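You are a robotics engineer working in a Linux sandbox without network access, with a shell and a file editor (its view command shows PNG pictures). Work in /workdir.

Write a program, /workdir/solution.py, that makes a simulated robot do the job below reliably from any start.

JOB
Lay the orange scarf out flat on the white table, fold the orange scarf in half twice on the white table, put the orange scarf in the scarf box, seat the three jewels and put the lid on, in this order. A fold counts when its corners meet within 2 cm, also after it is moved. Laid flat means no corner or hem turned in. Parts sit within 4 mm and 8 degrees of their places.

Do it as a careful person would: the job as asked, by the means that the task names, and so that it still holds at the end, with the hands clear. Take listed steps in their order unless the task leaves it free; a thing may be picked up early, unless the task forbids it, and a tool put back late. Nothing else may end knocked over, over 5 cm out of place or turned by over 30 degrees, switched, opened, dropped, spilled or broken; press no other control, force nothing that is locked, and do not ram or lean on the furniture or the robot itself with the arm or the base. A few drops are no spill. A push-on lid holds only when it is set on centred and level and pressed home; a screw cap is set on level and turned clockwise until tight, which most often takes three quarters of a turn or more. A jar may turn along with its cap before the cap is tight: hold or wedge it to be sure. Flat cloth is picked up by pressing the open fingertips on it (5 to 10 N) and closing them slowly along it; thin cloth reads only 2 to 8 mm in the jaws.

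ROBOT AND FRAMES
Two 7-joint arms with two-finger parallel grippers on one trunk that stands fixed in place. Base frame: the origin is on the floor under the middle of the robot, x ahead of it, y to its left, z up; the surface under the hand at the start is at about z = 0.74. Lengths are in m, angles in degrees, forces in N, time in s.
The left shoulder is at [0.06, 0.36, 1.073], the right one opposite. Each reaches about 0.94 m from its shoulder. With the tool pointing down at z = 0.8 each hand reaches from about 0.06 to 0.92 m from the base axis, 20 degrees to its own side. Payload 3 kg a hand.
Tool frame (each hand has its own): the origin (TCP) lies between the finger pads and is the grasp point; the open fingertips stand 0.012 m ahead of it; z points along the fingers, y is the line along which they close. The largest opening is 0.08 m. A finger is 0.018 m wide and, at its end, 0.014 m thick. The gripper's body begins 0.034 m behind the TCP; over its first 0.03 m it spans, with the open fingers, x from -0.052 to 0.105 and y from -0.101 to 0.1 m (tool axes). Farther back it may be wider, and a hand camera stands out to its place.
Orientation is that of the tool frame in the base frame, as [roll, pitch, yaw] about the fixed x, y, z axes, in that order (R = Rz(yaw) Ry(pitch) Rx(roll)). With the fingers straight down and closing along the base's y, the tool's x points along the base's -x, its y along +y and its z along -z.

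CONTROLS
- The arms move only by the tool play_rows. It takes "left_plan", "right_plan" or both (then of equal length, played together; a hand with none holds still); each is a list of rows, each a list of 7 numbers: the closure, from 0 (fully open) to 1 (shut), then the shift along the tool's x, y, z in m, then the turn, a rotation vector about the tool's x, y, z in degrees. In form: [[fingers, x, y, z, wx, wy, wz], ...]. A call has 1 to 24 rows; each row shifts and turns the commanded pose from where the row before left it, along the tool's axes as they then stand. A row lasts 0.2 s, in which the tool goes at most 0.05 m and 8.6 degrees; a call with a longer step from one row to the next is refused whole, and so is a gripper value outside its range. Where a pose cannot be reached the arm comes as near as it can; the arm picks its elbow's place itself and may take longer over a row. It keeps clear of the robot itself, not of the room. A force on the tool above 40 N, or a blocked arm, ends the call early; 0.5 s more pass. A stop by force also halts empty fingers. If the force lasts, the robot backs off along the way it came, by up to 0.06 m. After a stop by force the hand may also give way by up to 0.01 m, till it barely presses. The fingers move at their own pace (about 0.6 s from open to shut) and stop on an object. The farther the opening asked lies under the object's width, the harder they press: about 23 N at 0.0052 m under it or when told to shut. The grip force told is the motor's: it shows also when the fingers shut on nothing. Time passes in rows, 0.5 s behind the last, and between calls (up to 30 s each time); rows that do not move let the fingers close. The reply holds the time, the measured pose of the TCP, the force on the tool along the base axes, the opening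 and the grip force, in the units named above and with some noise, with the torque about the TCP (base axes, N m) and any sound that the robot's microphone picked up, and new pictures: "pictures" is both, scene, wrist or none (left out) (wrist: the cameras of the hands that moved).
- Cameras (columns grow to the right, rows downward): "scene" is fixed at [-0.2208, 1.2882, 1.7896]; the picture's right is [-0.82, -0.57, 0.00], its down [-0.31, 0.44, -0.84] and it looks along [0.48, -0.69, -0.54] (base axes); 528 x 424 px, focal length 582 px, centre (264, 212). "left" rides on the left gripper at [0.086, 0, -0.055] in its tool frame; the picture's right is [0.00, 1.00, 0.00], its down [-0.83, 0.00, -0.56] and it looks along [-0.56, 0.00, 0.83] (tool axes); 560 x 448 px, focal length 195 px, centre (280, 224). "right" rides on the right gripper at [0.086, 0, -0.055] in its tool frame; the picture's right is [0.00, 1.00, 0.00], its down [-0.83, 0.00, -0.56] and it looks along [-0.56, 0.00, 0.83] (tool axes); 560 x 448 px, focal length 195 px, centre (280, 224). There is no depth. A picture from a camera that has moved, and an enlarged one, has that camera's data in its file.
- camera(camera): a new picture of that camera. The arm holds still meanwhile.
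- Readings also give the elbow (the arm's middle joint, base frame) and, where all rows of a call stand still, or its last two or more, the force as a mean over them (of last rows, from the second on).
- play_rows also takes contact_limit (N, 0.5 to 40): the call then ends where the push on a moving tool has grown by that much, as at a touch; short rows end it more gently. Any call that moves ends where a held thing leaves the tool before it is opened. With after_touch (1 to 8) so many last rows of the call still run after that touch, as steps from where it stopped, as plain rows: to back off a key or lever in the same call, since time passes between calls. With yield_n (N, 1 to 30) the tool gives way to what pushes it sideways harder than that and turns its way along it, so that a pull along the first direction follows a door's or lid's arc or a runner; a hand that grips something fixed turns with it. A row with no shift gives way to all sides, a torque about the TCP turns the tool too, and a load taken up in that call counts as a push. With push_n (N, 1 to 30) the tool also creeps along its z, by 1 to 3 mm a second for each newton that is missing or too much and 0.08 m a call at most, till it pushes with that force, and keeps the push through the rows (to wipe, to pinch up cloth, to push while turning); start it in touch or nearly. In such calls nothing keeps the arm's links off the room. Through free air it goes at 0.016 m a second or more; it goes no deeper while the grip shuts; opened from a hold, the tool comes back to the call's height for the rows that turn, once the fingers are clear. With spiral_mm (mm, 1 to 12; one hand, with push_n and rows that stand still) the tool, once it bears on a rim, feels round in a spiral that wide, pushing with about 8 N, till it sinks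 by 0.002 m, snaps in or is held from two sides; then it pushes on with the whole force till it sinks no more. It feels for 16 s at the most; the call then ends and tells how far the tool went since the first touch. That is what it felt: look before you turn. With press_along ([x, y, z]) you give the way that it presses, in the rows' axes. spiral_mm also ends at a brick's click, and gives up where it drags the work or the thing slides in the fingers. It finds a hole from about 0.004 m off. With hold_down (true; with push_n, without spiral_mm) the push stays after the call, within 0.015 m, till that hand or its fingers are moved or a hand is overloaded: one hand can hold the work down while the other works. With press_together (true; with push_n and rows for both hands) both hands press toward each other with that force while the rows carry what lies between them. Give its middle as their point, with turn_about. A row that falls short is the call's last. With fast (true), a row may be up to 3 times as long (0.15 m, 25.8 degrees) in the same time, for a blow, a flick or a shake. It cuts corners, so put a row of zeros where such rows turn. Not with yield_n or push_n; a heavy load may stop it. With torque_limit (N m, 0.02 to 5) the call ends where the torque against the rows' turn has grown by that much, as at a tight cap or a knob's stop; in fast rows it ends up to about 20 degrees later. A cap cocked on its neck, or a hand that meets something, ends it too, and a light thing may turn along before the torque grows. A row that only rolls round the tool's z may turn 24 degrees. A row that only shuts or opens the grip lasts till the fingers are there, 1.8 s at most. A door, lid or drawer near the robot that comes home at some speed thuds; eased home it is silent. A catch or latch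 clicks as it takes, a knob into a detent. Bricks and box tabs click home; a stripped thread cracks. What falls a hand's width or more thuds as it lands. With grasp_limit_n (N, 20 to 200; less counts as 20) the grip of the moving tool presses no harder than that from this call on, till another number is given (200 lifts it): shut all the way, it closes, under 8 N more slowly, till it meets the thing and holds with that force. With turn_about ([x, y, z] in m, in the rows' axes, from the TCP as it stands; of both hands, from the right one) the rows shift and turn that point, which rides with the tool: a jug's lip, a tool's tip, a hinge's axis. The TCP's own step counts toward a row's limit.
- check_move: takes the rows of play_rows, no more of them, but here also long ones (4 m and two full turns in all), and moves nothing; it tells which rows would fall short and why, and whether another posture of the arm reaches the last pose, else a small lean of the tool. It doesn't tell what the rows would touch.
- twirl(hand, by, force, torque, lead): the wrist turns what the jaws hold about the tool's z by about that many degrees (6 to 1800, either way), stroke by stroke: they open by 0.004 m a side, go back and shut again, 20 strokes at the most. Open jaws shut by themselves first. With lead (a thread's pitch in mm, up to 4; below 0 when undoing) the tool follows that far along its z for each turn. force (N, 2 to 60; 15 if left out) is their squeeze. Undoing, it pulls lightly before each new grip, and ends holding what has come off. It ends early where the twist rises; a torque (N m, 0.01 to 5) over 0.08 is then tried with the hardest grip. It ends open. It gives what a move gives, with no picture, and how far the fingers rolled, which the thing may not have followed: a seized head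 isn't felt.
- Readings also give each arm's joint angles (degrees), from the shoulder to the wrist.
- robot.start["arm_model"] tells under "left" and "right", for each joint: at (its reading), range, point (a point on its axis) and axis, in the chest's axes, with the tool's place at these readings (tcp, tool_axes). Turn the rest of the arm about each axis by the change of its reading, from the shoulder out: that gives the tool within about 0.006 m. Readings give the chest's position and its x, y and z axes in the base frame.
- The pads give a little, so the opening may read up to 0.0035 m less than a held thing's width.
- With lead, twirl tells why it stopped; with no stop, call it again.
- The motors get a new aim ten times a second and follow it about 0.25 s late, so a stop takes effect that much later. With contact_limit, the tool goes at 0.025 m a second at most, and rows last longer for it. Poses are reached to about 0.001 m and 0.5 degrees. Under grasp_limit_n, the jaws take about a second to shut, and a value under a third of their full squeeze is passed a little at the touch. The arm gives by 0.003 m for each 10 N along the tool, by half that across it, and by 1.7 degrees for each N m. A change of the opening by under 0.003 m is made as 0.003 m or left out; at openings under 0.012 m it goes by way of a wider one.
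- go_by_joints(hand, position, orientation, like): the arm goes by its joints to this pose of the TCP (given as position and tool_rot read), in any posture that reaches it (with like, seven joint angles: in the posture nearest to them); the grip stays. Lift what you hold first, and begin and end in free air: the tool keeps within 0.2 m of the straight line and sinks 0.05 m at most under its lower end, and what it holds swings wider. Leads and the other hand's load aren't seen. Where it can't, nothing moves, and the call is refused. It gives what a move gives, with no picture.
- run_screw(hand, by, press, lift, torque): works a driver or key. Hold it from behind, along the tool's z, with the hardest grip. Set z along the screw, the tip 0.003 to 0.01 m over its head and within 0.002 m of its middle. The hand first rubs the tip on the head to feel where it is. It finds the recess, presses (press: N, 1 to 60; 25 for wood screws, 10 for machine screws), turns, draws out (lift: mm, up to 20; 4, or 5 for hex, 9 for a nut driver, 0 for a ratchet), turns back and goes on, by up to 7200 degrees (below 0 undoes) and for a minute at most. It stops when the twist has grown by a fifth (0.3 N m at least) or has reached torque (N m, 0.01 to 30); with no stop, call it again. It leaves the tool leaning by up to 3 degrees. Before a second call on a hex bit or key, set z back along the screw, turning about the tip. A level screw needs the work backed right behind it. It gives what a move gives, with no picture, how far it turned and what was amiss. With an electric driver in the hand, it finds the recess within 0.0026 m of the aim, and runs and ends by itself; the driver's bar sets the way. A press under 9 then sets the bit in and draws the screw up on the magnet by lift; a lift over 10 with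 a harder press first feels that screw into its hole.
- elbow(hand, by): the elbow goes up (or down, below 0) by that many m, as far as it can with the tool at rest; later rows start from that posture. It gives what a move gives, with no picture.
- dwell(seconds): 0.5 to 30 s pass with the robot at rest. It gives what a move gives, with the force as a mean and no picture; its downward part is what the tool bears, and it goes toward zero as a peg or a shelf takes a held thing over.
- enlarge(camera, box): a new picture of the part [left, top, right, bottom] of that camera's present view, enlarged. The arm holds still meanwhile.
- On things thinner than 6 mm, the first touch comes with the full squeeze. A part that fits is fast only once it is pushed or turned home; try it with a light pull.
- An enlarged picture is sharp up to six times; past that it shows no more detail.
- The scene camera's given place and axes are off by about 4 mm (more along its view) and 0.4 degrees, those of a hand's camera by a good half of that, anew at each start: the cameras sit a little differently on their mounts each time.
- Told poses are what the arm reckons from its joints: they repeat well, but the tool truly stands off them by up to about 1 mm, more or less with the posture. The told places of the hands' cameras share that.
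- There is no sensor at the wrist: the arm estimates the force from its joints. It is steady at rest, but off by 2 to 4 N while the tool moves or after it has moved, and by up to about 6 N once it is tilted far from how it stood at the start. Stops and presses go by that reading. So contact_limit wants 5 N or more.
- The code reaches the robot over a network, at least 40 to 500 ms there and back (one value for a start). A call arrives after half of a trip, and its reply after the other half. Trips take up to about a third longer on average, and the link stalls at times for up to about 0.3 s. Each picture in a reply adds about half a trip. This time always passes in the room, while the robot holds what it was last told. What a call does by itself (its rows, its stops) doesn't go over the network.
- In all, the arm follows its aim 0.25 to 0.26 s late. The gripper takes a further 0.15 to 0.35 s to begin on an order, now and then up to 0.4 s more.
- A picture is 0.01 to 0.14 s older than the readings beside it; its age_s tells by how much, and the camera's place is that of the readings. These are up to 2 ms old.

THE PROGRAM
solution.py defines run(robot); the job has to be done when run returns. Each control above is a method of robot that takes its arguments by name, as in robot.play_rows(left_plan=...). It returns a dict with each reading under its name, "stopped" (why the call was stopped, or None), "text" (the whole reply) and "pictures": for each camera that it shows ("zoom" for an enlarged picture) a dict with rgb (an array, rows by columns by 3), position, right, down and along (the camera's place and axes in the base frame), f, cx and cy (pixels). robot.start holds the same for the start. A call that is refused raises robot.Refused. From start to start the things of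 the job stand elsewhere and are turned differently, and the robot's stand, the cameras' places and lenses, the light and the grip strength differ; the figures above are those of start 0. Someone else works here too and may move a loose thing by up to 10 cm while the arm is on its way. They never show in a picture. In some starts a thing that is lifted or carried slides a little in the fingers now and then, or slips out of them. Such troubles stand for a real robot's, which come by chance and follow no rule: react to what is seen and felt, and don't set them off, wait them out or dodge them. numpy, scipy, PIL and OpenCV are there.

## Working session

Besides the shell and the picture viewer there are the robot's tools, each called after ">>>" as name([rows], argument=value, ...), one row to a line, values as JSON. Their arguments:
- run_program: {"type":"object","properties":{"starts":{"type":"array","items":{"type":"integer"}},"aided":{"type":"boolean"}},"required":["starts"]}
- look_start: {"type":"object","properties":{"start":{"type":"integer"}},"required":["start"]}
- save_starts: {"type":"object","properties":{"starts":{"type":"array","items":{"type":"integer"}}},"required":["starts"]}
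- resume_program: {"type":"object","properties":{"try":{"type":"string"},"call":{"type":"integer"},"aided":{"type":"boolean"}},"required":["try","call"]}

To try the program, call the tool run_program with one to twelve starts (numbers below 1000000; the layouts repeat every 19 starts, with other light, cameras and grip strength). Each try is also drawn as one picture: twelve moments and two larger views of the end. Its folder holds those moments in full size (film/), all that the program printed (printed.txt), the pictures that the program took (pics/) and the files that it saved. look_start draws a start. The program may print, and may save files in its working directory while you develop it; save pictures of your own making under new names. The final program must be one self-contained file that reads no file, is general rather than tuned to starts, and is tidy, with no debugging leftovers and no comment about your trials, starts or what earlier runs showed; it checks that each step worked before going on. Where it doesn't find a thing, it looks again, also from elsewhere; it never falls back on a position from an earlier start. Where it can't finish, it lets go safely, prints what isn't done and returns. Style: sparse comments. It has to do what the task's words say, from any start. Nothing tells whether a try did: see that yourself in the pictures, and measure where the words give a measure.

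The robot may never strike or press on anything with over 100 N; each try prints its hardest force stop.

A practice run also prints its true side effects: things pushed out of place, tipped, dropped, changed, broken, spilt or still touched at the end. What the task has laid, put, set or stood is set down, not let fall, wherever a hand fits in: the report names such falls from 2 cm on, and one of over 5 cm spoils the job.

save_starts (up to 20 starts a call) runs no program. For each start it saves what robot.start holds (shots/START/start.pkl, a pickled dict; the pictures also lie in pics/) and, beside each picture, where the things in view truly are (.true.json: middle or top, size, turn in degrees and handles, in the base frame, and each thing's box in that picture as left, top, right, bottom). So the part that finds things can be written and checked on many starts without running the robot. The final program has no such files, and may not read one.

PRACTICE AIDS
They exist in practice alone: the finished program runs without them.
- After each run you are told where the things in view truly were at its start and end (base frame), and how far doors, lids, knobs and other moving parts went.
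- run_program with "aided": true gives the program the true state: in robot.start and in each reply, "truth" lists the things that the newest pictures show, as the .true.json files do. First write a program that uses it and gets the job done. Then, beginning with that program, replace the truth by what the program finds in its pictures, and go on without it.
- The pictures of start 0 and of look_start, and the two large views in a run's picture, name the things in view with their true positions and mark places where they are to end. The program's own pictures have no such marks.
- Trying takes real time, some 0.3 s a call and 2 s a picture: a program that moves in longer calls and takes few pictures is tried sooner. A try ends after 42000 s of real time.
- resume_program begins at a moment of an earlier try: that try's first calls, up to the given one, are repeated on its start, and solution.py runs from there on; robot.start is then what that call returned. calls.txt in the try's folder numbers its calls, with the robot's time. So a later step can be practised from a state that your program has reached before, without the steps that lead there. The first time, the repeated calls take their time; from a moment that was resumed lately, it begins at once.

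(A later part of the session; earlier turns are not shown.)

```bash
cd /workdir && cat dev/lg.sh && dev/lg.sh 026 "38 39 40 41" "watch|tip|trail|taut|apex|hem|layers|behind|fold2|over|in |packed|untwist|insert|pressed|TROUBLE|CRASH|CAP|spiral|pinched" 210
```

```text
#!/bin/bash
# lg.sh run "starts" pattern width
for s in $2; do echo "== $s"; grep -E "${3:-.}" runs/$1_start$s/log.txt | sed 's/\([^0-9]\)0\.\([0-9]\)/\1.\2/g; s/, /,/g; s/^ *//' | cut -c1-${4:-200}; done
== 38
81|3 watch [.1474,.2794] .0313 -5.0694 [.0447,.0324,.043,.0219] [0,0,0,0] [[.654,.109,.741],[.726,.046,.741],[.629,-.033,.773],[.673,.074,.767]] .25
81|3 tip [.6034,-.0843] 4.5956
97|6 pinched {'left': .004} [[.66,.112,.741],[.725,.04,.741],[.611,-.053,.76],[.672,.063,.764]] .22
146|17 untwist right [-58.6,-12.7,77.6] [15.5,-2.7,5.4]
146|17 trail [.5745,-.0224] 42.5551 .2548 [[.565,-.022,.743],[.657,.082,.755],[.805,.21,.813],[.815,-.008,.741]] .31
161|20 pinched {'right': .0018} [[.571,-.007,.751],[.645,.063,.775],[.802,.21,.812],[.805,-.005,.741]] .29
167|22    TEXT ['stopped in row 15 (right hand): the held thing left the tool; the commanded pose is now the measured one']
167|22 taut .2914 .4261 {'left': .0032,'right': .0}
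173|23 TROUBLE the scarf slipped from the fingers ['run','fold_and_pack','lay_flat','open_out','lay_triangle','haul'] {'left': [.454,.143,.78,-.2,.0,.0],'right': [.453,-.258,.78,.0,.0,-.1]} {'left': .0032,'righ
196|25 watch [.353,.1578] .0313 9.5742 [.0168,.1194,.0255,.0454] [0,0,0,0] [[.673,.178,.741],[.672,.164,.74],[.485,.184,.741],[.638,.069,.741]] .25
196|25 tip [.4451,.1512] -11.3628
213|28 pinched {'left': .0096} [[.673,.178,.741],[.672,.164,.74],[.487,.174,.756],[.638,.069,.741]] .24
227|31 trail [.5255,-.0234] 11.4658 .1663 [[.514,-.03,.747],[.659,.049,.751],[.82,.188,.825],[.626,-.008,.757]] .28
239|33 pinched {'right': .0028} [[.544,-.04,.763],[.645,.05,.751],[.818,.184,.824],[.615,-.008,.753]] .28
245|35 taut .326 .417 {'left': .004,'right': .0032}
256|37 apex [.6795,-.0534] 42.2798 .3049 -174.4771 .3489 [[.472,-.272,.77],[.618,-.025,.744],[.494,.175,.741],[.669,-.06,.741]] .5
270|39 pinched {'left': .0022} [[.472,-.272,.769],[.623,-.021,.754],[.493,.176,.741],[.674,-.067,.76]] .49
275|40 taut .28 .3069 {'left': .0028,'right': .0018}
291|42 watch [.3592,.3539] .1192 -.5846 [.0032,.0296,.0174,.0052] [1,1,1,1] [[.808,-.235,.747],[.483,-.237,.742],[.459,.115,.741],[.805,.087,.741]] .94
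309|45 pinched {'left': .0026,'right': .0022} [[.804,-.22,.745],[.499,-.234,.762],[.478,.111,.762],[.78,.106,.741]] .88
328|47 watch [.3548,.356] .1214 1.269 [.0171,.011,.0155,.0054] [1,1,1,1] [[.818,-.218,.744],[.473,-.226,.741],[.474,.118,.743],[.802,.115,.741]] .97
342|49 pinched {'left': .0024,'right': .002} [[.799,-.224,.743],[.492,-.226,.76],[.487,.116,.771],[.788,.116,.741]] .9
352|51 hem [.4855,.1072] [.4875,-.2263] {'left': .0024,'right': .002} [[.482,-.227,.748],[.643,-.23,.852],[.642,.115,.862],[.491,.112,.753]] .56
365|52 watch [.178,.365] .0617 .0 [.017,.0117,.0081,.0095] [0,0,1,1] [[.475,-.226,.744],[.485,-.235,.744],[.492,.109,.742],[.492,.111,.753]] .49
368|52 layers [.476,-.2359] 2.5 10 [[.475,-.226,.744],[.485,-.235,.744],[.492,.109,.742],[.492,.111,.753]] .49
377|54 pinched {'left': .0032} [[.481,-.207,.77],[.492,-.208,.774],[.487,.099,.742],[.487,.101,.753]] .47
378|54 behind .0 .0032 [[.482,-.2,.803],[.492,-.201,.807],[.487,.099,.742],[.487,.101,.753]] .45
385|55 layers [.6345,-.2434] 2.5 10 [[.486,-.2,.779],[.492,-.201,.788],[.487,.099,.742],[.487,.101,.753]] .45
392|56 pinched {'right': .0018} [[.486,-.2,.779],[.492,-.201,.787],[.488,.098,.742],[.489,.101,.753]] .44
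394|57 behind .0 .0018 [[.486,-.2,.779],[.492,-.201,.787],[.488,.098,.742],[.489,.101,.753]] .44
398|58 hem [.485,.1031] [.647,.1081] {'left': .0032,'right': .0018} [[.484,-.018,.847],[.491,-.019,.855],[.488,.098,.742],[.489,.101,.753]] .26
404|58 fold2 [[.49,.073,.778],[.49,.102,.764],[.496,.104,.743],[.491,.106,.753]] .24
412|59 watch [.1784,.1813] .0307 -1.8882 [.0166,.007,.0075,.0037] [0,1,1,1] [[.49,.073,.778],[.49,.102,.764],[.496,.104,.743],[.491,.106,.753]] .24
419|59 layers [.6414,-.0699] 2.5 10 [[.49,.073,.778],[.49,.102,.764],[.496,.104,.743],[.491,.106,.753]] .24
427|61 pinched {'left': .0034} [[.492,.067,.775],[.493,.094,.764],[.499,.095,.742],[.494,.098,.753]] .23
428|61 behind .0 .0034 [[.492,.065,.772],[.493,.091,.763],[.499,.093,.742],[.494,.095,.753]] .21
436|62 over -19.7623 -46.8882 [[.428,.414,.782],[.458,.386,.768],[.447,.358,.761],[.465,.35,.775]] .1
440|63 in [[.527,.417,.797],[.521,.409,.75],[.499,.382,.756],[.515,.36,.762]] .16
448|63 packed [[.522,.414,.798],[.522,.408,.751],[.498,.381,.755],[.515,.359,.763]] .17
466|64 insert ring [.7224,.2642] [.7223,.2633,.7931,-64.5021,-.4,.3] .0009 ([.723,.264,.779],-143.0,1) ([.614,.333,.763],-155.0,0)
484|66 spiral ring [.7233,.2641,.7797,-64.0,-.1,.0] .0143 ([.723,.265,.768],-130.0,0) ([.617,.336,.763],-157.0,0)
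493|66 pressed ring .0004 ([.723,.265,.768],-130.0,0) ([.617,.336,.763],-157.0,0)
511|67 insert round brooch [.6609,.2377] [.6611,.2383,.7813,-66.1997,-.2,-.1] .0077 ([.661,.239,.77],-158.0,0) ([.617,.337,.763],-157.0,0)
519|67 pressed round brooch -.0008 ([.661,.239,.77],-158.0,0) ([.617,.337,.763],-156.0,0)
564|69 insert square brooch [.5998,.2118] [.6001,.2117,.7868,-65.9005,-.1,.3] .0022 ([.6,.212,.777],114.0,1) ([.617,.337,.763],-156.0,0)
570|70    TEXT ['the left tool went since the first touch: [-.0033,-.0025,-.0068]','stopped in row 3 (left hand): it sank and bears again,or is held from two sides; the commanded pose is now the measured one']
570|70 spiral square brooch [.5967,.2091,.7796,-65.8998,-.1,-.1] .0094 ([.597,.21,.77],114.0,0) ([.616,.336,.763],-156.0,0)
578|70 pressed square brooch -.0002 ([.598,.21,.77],114.0,0) ([.616,.336,.763],-156.0,0)
625|73 insert lid [.6167,.3367] [.6173,.3372,.8048,24.3993,-.2,.2] .0182 ([.616,.337,.789],24.0,0) ([.616,.336,.763],-156.0,0)
634|73 pressed lid -.0006 ([.616,.337,.789],24.0,0) ([.616,.336,.763],-156.0,0)
== 39
80|3 watch [.135,.268] .0268 -15.2551 [.0305,.0361,.0466,.0497] [1,0,0,0] [[.542,.173,.741],[.622,.086,.741],[.506,.031,.765],[.564,.115,.782]] .19
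80|3 tip [.5602,.1706] -57.7167
93|5 pinched {'left': .0019} [[.543,.196,.766],[.623,.086,.741],[.506,.031,.764],[.556,.123,.79]] .19
140|14 trail [.5045,-.0245] 51.5365 .2456 [[.714,.324,.837],[.583,.175,.741],[.504,-.024,.741],[.662,.062,.746]] .4
154|17 pinched {'right': .0015} [[.713,.323,.837],[.583,.176,.74],[.517,-.007,.762],[.66,.06,.746]] .39
161|19 taut .3778 .4781 {'left': .0019,'right': .0015}
175|21 untwist left [-64.0,-30.5,77.9] [20.6,-3.8,4.3]
175|21 apex [.6085,.0435] 49.6834 .3125 173.5512 .3555 [[.464,.261,.744],[.607,.044,.748],[.405,-.194,.768],[.61,.065,.741]] .45
187|24 pinched {'left': .0114} [[.46,.261,.744],[.601,.034,.76],[.405,-.194,.768],[.611,.062,.741]] .45
192|24 apex [.6195,.0445] 48.3129 .3204 178.1007 .3226 [[.46,.261,.744],[.62,.052,.744],[.405,-.194,.768],[.614,.067,.741]] .45
204|27 pinched {'left': .0023} [[.463,.261,.744],[.606,.035,.748],[.405,-.194,.768],[.597,.055,.741]] .43
209|28 taut .28 .3005 {'left': .0023,'right': .0015}
225|30 watch [.4873,.234] .0605 -44.8175 [.2198,.0031,.1945,.0089] [0,0,0,1] [[.404,.231,.741],[.742,.214,.741],[.729,-.108,.761],[.705,.19,.741]] .49
225|30 tip [.423,.2178] -22.5752
238|32 pinched {'left': .0023} [[.408,.225,.764],[.741,.216,.741],[.723,-.106,.758],[.701,.192,.741]] .47
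256|35 untwist right [-55.8,-28.6,82.7] [28.2,-2.5,3.9]
256|35 trail [.4285,.0245] 19.7967 .1556 [[.723,.31,.837],[.588,.113,.741],[.425,.023,.749],[.584,.128,.742]] .33
272|39 pinched {'right': .0065} [[.723,.309,.837],[.587,.113,.741],[.445,.026,.749],[.583,.128,.743]] .34
278|40 taut .3925 .4755 {'left': .0034,'right': .0068}
288|42 apex [.5945,.0145] 48.2805 .2828 -176.8191 .2979 [[.462,.196,.742],[.594,.017,.747],[.414,-.203,.755],[.514,.018,.741]] .44
302|45 pinched {'left': .0023} [[.461,.202,.742],[.589,.01,.747],[.414,-.203,.755],[.526,.027,.741]] .43
307|46 taut .28 .2769 {'left': .0023,'right': .0042}
324|48 watch [.3573,.3527] .1151 2.9918 [.0069,.0291,.0112,.0271] [1,1,1,1] [[.397,.2,.741],[.744,.209,.744],[.751,-.125,.741],[.442,-.149,.747]] .91
342|50 pinched {'left': .0023,'right': .0023} [[.411,.198,.761],[.729,.213,.745],[.766,-.123,.749],[.448,-.149,.754]] .92
361|53 watch [.3609,.357] .123 -3.3665 [.0107,.0118,.0109,.0044] [1,1,1,1] [[.429,.214,.741],[.774,.189,.746],[.76,-.156,.747],[.414,-.135,.747]] .97
377|55 pinched {'left': .0023,'right': .003} [[.451,.208,.768],[.759,.186,.746],[.737,-.16,.747],[.43,-.119,.766]] .89
387|56 hem [.4355,.1949] [.4435,-.1507] {'left': .0023,'right': .003} [[.597,.203,.859],[.435,.197,.741],[.442,-.151,.741],[.597,-.123,.857]] .58
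399|57 watch [.1795,.3674] .0614 1.1812 [.0089,.0162,.018,.004] [1,1,1,1] [[.435,.193,.745],[.435,.198,.741],[.439,-.15,.741],[.448,-.146,.753]] .47
399|57 TROUBLE the first fold is not true ['run','fold_and_pack','first_fold'] {'left': [.493,.034,1.13,.301,-.2,-.2],'right': [.359,-.6,1.049,.101,.3,.2]} {'left': .0798,'right': .0783}
416|57 watch [.179,.367] .0614 .0 [.0081,.0144,.023,.0022] [1,1,1,1] [[.435,.193,.745],[.435,.198,.741],[.439,-.15,.741],[.448,-.146,.753]] .47
433|60 pinched {'left': .0023,'right': .0027} [[.448,.192,.773],[.448,.192,.755],[.429,-.133,.741],[.456,-.147,.781]] .45
452|63 watch [.2338,.3576] .062 1.4502 [.0123,.0173,.0605,.1033] [1,0,1,0] [[.425,.204,.742],[.439,.193,.741],[.646,-.006,.747],[.434,-.14,.754]] .48
452|63 tip [.5711,.196] -124.6324
470|64 pinched {'left': .0027} [[.43,.212,.741],[.448,.202,.741],[.645,-.005,.748],[.434,-.134,.756]] .48
485|67 trail [.6225,-.0095] 59.2395 .3253 [[.725,.24,.748],[.66,.237,.762],[.541,.06,.748],[.614,-.007,.752]] .31
498|69 pinched {'right': .0023} [[.725,.24,.748],[.663,.231,.76],[.538,.063,.748],[.623,.01,.758]] .3
504|69 taut .31 .384 {'left': .0027,'right': .0023}
514|71 apex [.6655,-.0205] 26.5185 .2902 165.3885 .3095 [[.515,.107,.744],[.503,.229,.74],[.665,-.012,.741],[.399,-.155,.765]] .63
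529|74 pinched {'left': .0023} [[.515,.108,.743],[.505,.229,.74],[.654,-.029,.763],[.399,-.155,.765]] .64
534|75 taut .28 .2965 {'left': .0027,'right': .0023}
550|77 watch [.3636,.353] .1225 1.3593 [.0149,.0108,.0132,.0148] [0,1,1,0] [[.416,-.151,.741],[.413,.19,.749],[.753,.196,.745],[.759,-.133,.747]] .97
550|77 tip [.7483,.1827] 36.1021
568|79 pinched {'left': .0023} [[.418,-.152,.741],[.413,.19,.749],[.751,.184,.762],[.763,-.121,.747]] .95
585|81 trail [.4025,.0085] 50.0651 .1711 [[.397,.005,.752],[.583,.067,.741],[.733,.299,.842],[.522,.12,.744]] .31
596|83 pinched {'right': .0019} [[.411,.015,.756],[.585,.067,.741],[.733,.299,.842],[.523,.113,.767]] .3
602|83 taut .42 .4782 {'left': .0023,'right': .0019}
614|85 apex [.6015,.0435] 50.7418 .3074 -173.6018 .3312 [[.409,-.205,.76],[.575,.027,.74],[.363,.241,.706],[.6,.05,.748]] .49
624|86 pinched {'left': .008} [[.409,-.204,.759],[.586,.036,.741],[.361,.24,.705],[.588,.038,.765]] .48
629|87 apex [.6095,.0425] 49.4728 .3118 -175.8242 .3234 [[.409,-.205,.76],[.588,.034,.741],[.361,.24,.705],[.607,.055,.744]] .49
640|88 pinched {'left': .0023} [[.41,-.204,.759],[.587,.032,.741],[.36,.242,.714],[.602,.043,.742]] .46
645|89 taut .28 .2925 {'left': .0023,'right': .0019}
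662|90 watch [.359,.3527] .1185 2.6425 [.0028,.0246,.0349,.0184] [1,1,0,1] [[.758,-.118,.741],[.442,-.142,.745],[.405,.203,.743],[.731,.188,.741]] .93
675|92 pinched {'left': .0023,'right': .0023} [[.767,-.121,.741],[.455,-.14,.751],[.421,.205,.761],[.717,.193,.741]] .9
694|93 watch [.3549,.3598] .1231 -4.3827 [.0069,.0141,.0116,.014] [1,0,1,0] [[.754,-.162,.741],[.412,-.138,.746],[.431,.21,.741],[.764,.179,.751]] .97
694|93 tip [.4457,.1947] -52.2837
707|94 pinched {'left': .0023} [[.752,-.16,.741],[.408,-.121,.746],[.432,.212,.771],[.744,.185,.751]] .9
723|97 trail [.4735,.0255] 27.776 .2334 [[.465,.029,.741],[.672,.035,.741],[.715,.319,.842],[.574,.129,.752]] .34
736|99 pinched {'right': .0114} [[.482,.036,.759],[.666,.037,.741],[.715,.319,.842],[.557,.134,.754]] .34
743|101 taut .3581 .4746 {'left': .003,'right': .0023}
753|104 apex [.5705,.0085] 51.4241 .2609 -178.6598 .3265 [[.404,-.197,.756],[.571,.015,.741],[.462,.194,.748],[.544,-.002,.741]] .36
769|109 pinched {'left': .0023} [[.404,-.196,.756],[.559,-.003,.744],[.46,.205,.749],[.55,.006,.746]] .34
774|110 taut .28 .27 {'left': .0023,'right': .003}
791|113 watch [.361,.3406] .1086 3.0775 [.0045,.0376,.0207,.0225] [1,0,0,1] [[.753,-.083,.745],[.747,.195,.741],[.401,.192,.758],[.447,-.137,.741]] .84
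791|113 tip [.4121,.1819] -47.0162
796|114    TEXT ['stopped in row 2 (left hand): the force on the tool passed its limit at 40 N (the readings are from after the stop); the commanded pose is now the measured one']
806|117 pinched {'left': .0027} [[.751,-.082,.745],[.738,.203,.741],[.399,.193,.776],[.442,-.129,.741]] .8
821|121 trail [.5195,-.0745] 60.2956 .2908 [[.511,-.074,.741],[.611,.086,.741],[.721,.315,.848],[.567,.092,.748]] .38
833|123 pinched {'right': .0015} [[.526,-.069,.758],[.612,.085,.741],[.722,.315,.848],[.569,.088,.748]] .37
838|125 taut .4119 .4792 {'left': .0038,'right': .0015}
850|127 apex [.6255,.0505] 48.3808 .3284 -174.7396 .2995 [[.404,-.193,.756],[.626,.052,.741],[.441,.255,.747],[.587,.039,.743]] .46
862|130 pinched {'left': .0023} [[.409,-.188,.755],[.602,.049,.758],[.436,.253,.747],[.6,.045,.746]] .44
865|130 CAP
== 40
59|3 watch [.1559,.2786] .0297 -.5846 [.0561,.0472,.0553,.0349] [0,0,0,0] [[.536,.191,.741],[.618,.127,.741],[.529,.06,.761],[.563,.158,.783]] .2
59|3 tip [.5532,.2054] -57.5226
65|3    TEXT ['stopped in row 1 (left hand): the force on the tool passed its limit at 40 N (the readings are from after the stop); the commanded pose is now the measured one']
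77|6 pinched {'left': .0028} [[.553,.206,.764],[.618,.126,.741],[.53,.06,.762],[.559,.159,.788]] .2
128|16 untwist right [-49.8,-23.3,73.6] [25.1,-6.1,2.0]
128|16 trail [.5675,-.0877] 54.963 .2147 [[.737,.25,.845],[.602,.147,.747],[.567,-.089,.741],[.603,.075,.742]] .29
138|19 pinched {'right': .0017} [[.737,.25,.845],[.599,.14,.748],[.582,-.075,.762],[.595,.065,.742]] .28
144|20 taut .3623 .4688 {'left': .0025,'right': .0017}
155|23 apex [.5815,-.0257] 51.5923 .2773 -179.5058 .3358 [[.492,.16,.753],[.579,-.021,.752],[.412,-.244,.77],[.567,-.013,.74]] .37
175|27 pinched {'left': .002} [[.496,.17,.753],[.571,-.026,.75],[.412,-.243,.77],[.569,-.01,.744]] .36
180|28 taut .28 .2971 {'left': .002,'right': .0017}
198|30 watch [.3605,.3523] .121 1.2873 [.007,.0131,.0264,.0079] [1,1,0,0] [[.407,.165,.741],[.748,.157,.742],[.769,-.171,.741],[.425,-.182,.75]] .95
215|33 pinched {'left': .002,'right': .0022} [[.425,.166,.763],[.727,.165,.748],[.749,-.178,.741],[.431,-.182,.751]] .9
235|36 watch [.3585,.3555] .1213 -2.1038 [.0111,.0129,.0149,.0082] [1,1,1,1] [[.427,.158,.741],[.761,.144,.748],[.76,-.198,.741],[.416,-.189,.744]] .96
256|39 pinched {'left': .0022,'right': .0022} [[.447,.153,.772],[.748,.142,.748],[.741,-.203,.741],[.437,-.188,.763]] .9
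277|42 watch [.3479,.3574] .119 -.5673 [.0059,.0322,.0098,.0084] [1,1,1,0] [[.438,.153,.741],[.76,.142,.748],[.76,-.2,.741],[.445,-.194,.741]] .94
288|44 pinched {'left': .0022,'right': .0022} [[.446,.138,.762],[.739,.141,.748],[.74,-.199,.741],[.465,-.192,.761]] .84
308|46 watch [.3239,.3627] .1116 -2.114 [.0034,.015,.0121,.0082] [1,1,1,0] [[.439,.158,.741],[.743,.142,.749],[.732,-.201,.741],[.425,-.182,.741]] .88
318|48    TEXT ['stopped in row 8 (left hand): the held thing left the tool; the commanded pose is now the measured one']
322|49 pinched {'left': .0022,'right': .002} [[.446,.147,.784],[.725,.128,.749],[.698,-.214,.741],[.442,-.183,.77]] .82
342|52 watch [.3207,.3634] .1109 -2.8529 [.0085,.0122,.0119,.0072] [1,1,1,1] [[.44,.157,.749],[.733,.139,.749],[.719,-.207,.741],[.432,-.187,.741]] .88
359|55 pinched {'left': .0028,'right': .0031} [[.446,.161,.778],[.708,.14,.749],[.697,-.207,.741],[.421,-.181,.761]] .8
379|57 watch [.3075,.3629] .1063 1.3278 [.001,.0069,.0132,.0066] [1,1,1,1] [[.43,.159,.756],[.722,.155,.749],[.732,-.189,.741],[.453,-.188,.742]] .85
379|57 TROUBLE the scarf did not come to lie flat ['run','fold_and_pack','lay_flat'] {'left': [.494,-.016,1.129,.1,.1,.2],'right': [.36,-.601,1.048,.102,.3,.3]} {'left': .0781,'right': .0778}
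396|58 watch [.3075,.3624] .1063 1.1731 [.001,.0071,.012,.0071] [1,1,1,0] [[.43,.159,.756],[.722,.155,.749],[.732,-.189,.741],[.453,-.188,.742]] .85
420|61 pinched {'left': .0025,'right': .0036} [[.438,.158,.777],[.708,.152,.749],[.712,-.195,.741],[.448,-.186,.762]] .8
440|63 watch [.3123,.3593] .1068 -2.901 [.004,.0216,.0084,.0082] [1,1,1,1] [[.435,.155,.755],[.731,.135,.749],[.716,-.211,.741],[.445,-.191,.741]] .84
458|66 pinched {'left': .0025,'right': .0025} [[.449,.154,.779],[.711,.135,.749],[.695,-.211,.741],[.448,-.186,.786]] .77
478|68 watch [.3031,.3723] .1033 -2.8816 [.0145,.0372,.0134,.0121] [1,1,1,1] [[.447,.157,.755],[.716,.138,.749],[.701,-.208,.741],[.441,-.183,.77]] .82
495|71 pinched {'left': .0034,'right': .0025} [[.451,.149,.771],[.697,.138,.749],[.683,-.208,.741],[.448,-.178,.791]] .73
515|73 watch [.2894,.372] .0989 -2.5261 [.017,.0275,.0172,.0108] [1,1,1,1] [[.438,.151,.744],[.701,.138,.749],[.686,-.209,.741],[.432,-.173,.771]] .78
531|76 pinched {'left': .0034,'right': .0028} [[.453,.149,.771],[.686,.137,.75],[.665,-.211,.741],[.445,-.161,.775]] .69
550|79 watch [.2709,.3645] .0915 -2.7621 [.0133,.0157,.0138,.0104] [1,1,1,1] [[.44,.15,.742],[.689,.143,.749],[.676,-.205,.741],[.431,-.16,.756]] .72
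567|81 pinched {'left': .0039,'right': .0042} [[.459,.147,.766],[.674,.143,.749],[.659,-.204,.741],[.443,-.157,.769]] .68
591|84 untwist right [100.8,35.1,-141.7] [-37.1,-27.5,-1.4]
594|84 watch [.2562,.3571] .087 -1.0708 [.0092,.0089,.0087,.009] [1,1,1,1] [[.445,.145,.745],[.676,.149,.749],[.672,-.199,.741],[.434,-.153,.746]] .7
610|85    TEXT ['stopped in row 9 (right hand): the held thing left the tool; the commanded pose is now the measured one']
613|86 pinched {'left': .0022,'right': .0031} [[.463,.145,.742],[.658,.15,.75],[.66,-.198,.741],[.449,-.15,.77]] .64
635|88 watch [.2539,.363] .0864 1.7624 [.0143,.0068,.0136,.01] [1,1,1,1] [[.514,.153,.754],[.654,.166,.75],[.674,-.182,.741],[.431,-.156,.742]] .68
635|88 TROUBLE the scarf did not come to lie flat ['run','fold_and_pack','lay_flat'] {'left': [.494,-.016,1.131,-.1,.2,.0],'right': [.361,-.6,1.05,.099,.2,-.3]} {'left': .0801,'right': .0795}
651|89 watch [.2542,.363] .0865 1.4943 [.0132,.0074,.0141,.0109] [1,1,1,1] [[.514,.153,.754],[.654,.166,.75],[.674,-.182,.741],[.431,-.156,.742]] .68
666|90 pinched {'left': .0104,'right': .0031} [[.509,.155,.741],[.647,.16,.751],[.652,-.189,.741],[.446,-.155,.77]] .63
687|93 watch [.248,.365] .0853 .0 [.0085,.0132,.0064,.0142] [1,1,1,1] [[.521,.153,.742],[.659,.157,.75],[.658,-.19,.741],[.434,-.154,.741]] .69
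705|94 pinched {'left': .0078,'right': .0025} [[.505,.158,.742],[.645,.155,.751],[.636,-.195,.741],[.442,-.151,.769]] .59
726|98 watch [.2421,.3613] .0832 -2.0576 [.0078,.0158,.0058,.0124] [1,1,1,1] [[.512,.159,.742],[.657,.151,.75],[.643,-.196,.741],[.441,-.146,.741]] .66
740|100 pinched {'left': .0025,'right': .0028} [[.509,.163,.742],[.644,.151,.75],[.629,-.197,.741],[.447,-.141,.76]] .59
760|103 watch [.2361,.3576] .0801 -2.3171 [.0047,.0212,.005,.0105] [1,1,1,1] [[.517,.162,.742],[.658,.148,.751],[.644,-.199,.741],[.448,-.141,.741]] .64
776|108 pinched {'left': .0025,'right': .0028} [[.514,.167,.743],[.65,.144,.75],[.623,-.203,.741],[.457,-.141,.759]] .57
796|113 watch [.2357,.3606] .0791 -4.7356 [.0057,.0324,.0077,.0141] [1,1,1,1] [[.516,.163,.742],[.656,.137,.751],[.622,-.208,.741],[.45,-.14,.741]] .63
808|116    TEXT ['stopped in row 9 (right hand): the held thing left the tool; the commanded pose is now the measured one']
811|118 pinched {'left': .0025,'right': .0028} [[.509,.165,.743],[.646,.134,.751],[.602,-.211,.741],[.452,-.135,.759]] .57
833|123 watch [.2382,.3604] .0757 -6.9635 [.0038,.0569,.0075,.0182] [1,1,1,1] [[.517,.162,.743],[.656,.128,.751],[.604,-.216,.741],[.455,-.135,.743]] .61
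845|125 pinched {'left': .0025,'right': .0028} [[.511,.164,.744],[.645,.126,.75],[.591,-.217,.741],[.46,-.132,.768]] .54
866|129 watch [.2358,.374] .0728 -5.3977 [.0061,.0571,.0238,.0403] [1,0,1,1] [[.518,.16,.744],[.655,.118,.751],[.588,-.223,.741],[.459,-.134,.749]] .58
866|129 TROUBLE the scarf did not come to lie flat ['run','fold_and_pack','lay_flat'] {'left': [.495,-.017,1.13,.1,.1,.0],'right': [.36,-.6,1.05,.0,-.1,-.2]} {'left': .0776,'right': .0801}
876|130 untwist left [31.2,-60.0,-59.3] [-37.3,-28.2,-1.4]
882|130 CAP
== 41
102|4 TROUBLE the round brooch was missed ['run','fold_and_pack','clear_with_left','move','take_jewel','grip'] {'left': [.598,-.175,.759,-59.902,.4,-.3],'right': [.36,-.6,1.05,-.1,.0,-.1]} {'left': .0,'right': 
154|6 untwist left [-39.1,-20.9,65.7] [29.8,-7.5,4.0]
154|6 watch [.1385,.2499] .0257 -14.9314 [.0327,.0167,.0447,.0211] [1,1,0,0] [[.575,.215,.741],[.647,.096,.741],[.532,.054,.784],[.6,.14,.762]] .2
154|6 tip [.5885,.1904] -66.535
169|9 pinched {'left': .0024} [[.579,.216,.772],[.648,.095,.741],[.533,.054,.783],[.609,.144,.769]] .2
186|13 trail [.5695,-.0815] 63.0426 .2451 [[.714,.289,.843],[.579,.194,.741],[.569,-.081,.741],[.681,.022,.745]] .38
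201|17 pinched {'right': .002} [[.714,.29,.843],[.581,.194,.741],[.581,-.065,.784],[.676,.014,.746]] .37
208|18 taut .3662 .4769 {'left': .0025,'right': .002}
220|21 apex [.5935,-.0055] 49.6115 .292 175.0342 .3086 [[.46,.215,.758],[.589,.009,.744],[.407,-.228,.79],[.595,-.004,.741]] .41
232|23 pinched {'left': .002} [[.455,.213,.749],[.58,-.001,.753],[.407,-.228,.79],[.601,.0,.741]] .43
238|25 taut .28 .3024 {'left': .002,'right': .002}
255|27 watch [.3629,.3577] .1227 2.663 [.0066,.0084,.0242,.006] [1,1,0,1] [[.389,.179,.747],[.733,.182,.741],[.76,-.152,.75],[.407,-.171,.741]] .96
271|29    TEXT ['stopped in row 9 (left hand): the held thing left the tool; the commanded pose is now the measured one']
276|30 pinched {'left': .002,'right': .0021} [[.407,.177,.76],[.718,.185,.743],[.738,-.159,.75],[.42,-.158,.758]] .9
298|34 watch [.3606,.357] .1228 -2.1543 [.0101,.0195,.0126,.0043] [1,1,0,1] [[.42,.174,.743],[.764,.157,.744],[.756,-.185,.751],[.418,-.172,.741]] .97
313|36 pinched {'left': .0018,'right': .0022} [[.439,.156,.788],[.746,.158,.744],[.74,-.189,.751],[.434,-.168,.759]] .9
335|39 watch [.3583,.3565] .1228 -.8814 [.0074,.016,.0122,.0026] [1,1,0,1] [[.409,.172,.742],[.755,.164,.744],[.756,-.181,.751],[.411,-.168,.741]] .97
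351|41 pinched {'left': .002,'right': .0022} [[.428,.172,.77],[.74,.164,.744],[.737,-.184,.751],[.428,-.165,.768]] .91
377|44 untwist right [-151.7,54.3,121.8] [-37.2,-27.0,-1.1]
380|45 watch [.3605,.3576] .1227 -3.2095 [.0105,.0245,.0118,.0055] [1,1,0,1] [[.424,.173,.741],[.768,.155,.745],[.755,-.189,.751],[.423,-.165,.749]] .96
396|47 pinched {'left': .002,'right': .0022} [[.44,.171,.771],[.746,.158,.745],[.734,-.19,.75],[.443,-.165,.761]] .88
420|50 watch [.3494,.3575] .1197 -2.8447 [.0116,.0213,.0103,.0051] [1,0,0,1] [[.426,.175,.741],[.753,.16,.745],[.742,-.186,.75],[.418,-.162,.747]] .95
420|50 tip [.4405,.1625] -53.1839
439|53 pinched {'left': .0027} [[.427,.178,.769],[.73,.168,.745],[.74,-.182,.75],[.407,-.147,.746]] .89
456|56 trail [.4945,-.0535] 62.1861 .2327 [[.715,.281,.84],[.564,.068,.749],[.514,-.06,.752],[.603,.034,.754]] .3
472|58 pinched {'right': .0027} [[.715,.281,.84],[.557,.053,.755],[.519,-.043,.787],[.6,.018,.76]] .29
479|59 taut .376 .4468 {'left': .0028,'right': .0027}
491|62 apex [.5845,-.0095] 48.6957 .2732 -158.7141 .3405 [[.456,.122,.741],[.584,-.006,.746],[.422,-.215,.793],[.572,-.046,.745]] .36
507|64 pinched {'left': .0031} [[.47,.124,.741],[.574,-.022,.771],[.422,-.215,.793],[.584,-.029,.768]] .34
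514|65 apex [.5995,-.0105] 46.2054 .2823 -162.497 .3417 [[.47,.124,.741],[.597,-.008,.751],[.422,-.215,.793],[.586,-.039,.744]] .36
531|68 pinched {'left': .0027} [[.476,.126,.741],[.584,-.018,.75],[.422,-.215,.793],[.589,-.033,.775]] .33
539|70 apex [.6025,-.0535] 39.0765 .2556 154.6965 .3368 [[.476,.126,.741],[.602,-.01,.745],[.422,-.215,.793],[.593,-.038,.747]] .36
555|73 pinched {'left': .002} [[.476,.126,.741],[.608,-.006,.749],[.423,-.215,.793],[.582,-.046,.746]] .34
560|74    TEXT ['stopped in row 1 (right hand): the force on the tool passed its limit at 47 N (the readings are from after the stop); the commanded pose is now the measured one']
Trying again: stopped in row 1 (right hand): the force on the tool passed its limit at 47 N (the readings are from after the stop); the commanded pose is now the measured one.
560|74 TROUBLE stopped in row 1 (right hand): the force on the tool passed its limit at 47 N (the readings are from after the stop); the commanded pose is now the measured one ['run','fold_and_pack','lay_flat',
602|78 watch [.1482,.2181] .0248 6.7662 [.0354,.0198,.0477,.0379] [0,0,0,0] [[.474,.004,.754],[.54,-.034,.741],[.549,-.016,.744],[.52,.091,.743]] .19
602|78 tip [.4658,-.0724] -108.2708
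620|81 pinched {'left': .0028} [[.472,.0,.755],[.54,-.035,.741],[.552,-.031,.741],[.52,.09,.742]] .17
654|86 trail [.6085,.0115] 90.0621 .3249 [[.707,.224,.788],[.741,.155,.741],[.638,.143,.756],[.615,.014,.741]] .25
671|89 pinched {'right': .0022} [[.707,.225,.788],[.741,.156,.741],[.641,.138,.747],[.62,.03,.748]] .26
678|90 taut .2654 .3149 {'left': .0025,'right': .0025}
690|91 apex [.6315,-.0825] 15.7422 .2363 150.8906 .2436 [[.45,.15,.762],[.504,.245,.748],[.623,-.075,.761],[.415,-.148,.755]] .61
703|93 pinched {'left': .0018} [[.462,.146,.759],[.509,.238,.749],[.61,-.072,.787],[.414,-.153,.756]] .59
709|94    TEXT ['stopped in row 4 (right hand): the held thing left the tool; the commanded pose is now the measured one']
709|94 taut .28 .3122 {'left': .0017,'right': .0003}
716|94 TROUBLE the scarf slipped from the fingers ['run','fold_and_pack','lay_flat','spread_over_edge','haul'] {'left': [.728,.148,.78,-.0,.1,-.1],'right': [.728,-.149,.78,44.9,-.2,.0]} {'left': .0017,'right': 
746|97 watch [.4087,.2057] .0425 -14.3063 [.0011,.0511,.0078,.1927] [1,0,0,0] [[.337,.191,.643],[.41,.176,.749],[.748,.148,.767],[.417,.122,.74]] .37
746|97 tip [.7466,.1504] -4.7326
760|98 pinched {'left': .0015} [[.339,.191,.643],[.41,.176,.749],[.749,.149,.785],[.417,.122,.74]] .36
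781|102 untwist right [-53.1,-30.5,77.0] [27.4,-6.1,1.4]
781|102 trail [.3725,.0085] 42.6345 .2687 [[.361,.013,.757],[.476,.116,.75],[.73,.272,.864],[.538,.076,.74]] .42
786|103 trail [.4265,.0745] 36.9374 .2964 [[.421,.076,.757],[.545,.167,.75],[.769,.302,.863],[.6,.121,.741]] .41
802|108 pinched {'right': .0} [[.427,.083,.747],[.545,.167,.75],[.769,.301,.862],[.601,.121,.741]] .4
810|111 trail [.4315,.0785] 31.4177 .3186 [[.427,.083,.747],[.545,.167,.75],[.769,.302,.862],[.601,.121,.741]] .4
824|116 pinched {'right': .0018} [[.449,.096,.757],[.53,.156,.752],[.769,.302,.863],[.591,.116,.74]] .39
831|118 taut .3739 .4784 {'left': .0015,'right': .0018}
847|123 untwist left [-66.1,-35.1,81.2] [20.4,-1.5,8.0]
847|123 apex [.6045,-.0205] 45.9351 .2903 -176.7542 .2828 [[.397,-.234,.767],[.605,-.016,.744],[.356,.189,.7],[.58,-.014,.742]] .47
864|127 pinched {'left': .0022} [[.398,-.233,.767],[.591,-.028,.767],[.352,.19,.707],[.578,-.007,.749]] .46
870|128 taut .28 .2902 {'left': .0021,'right': .0018}
877|130 CAP
```

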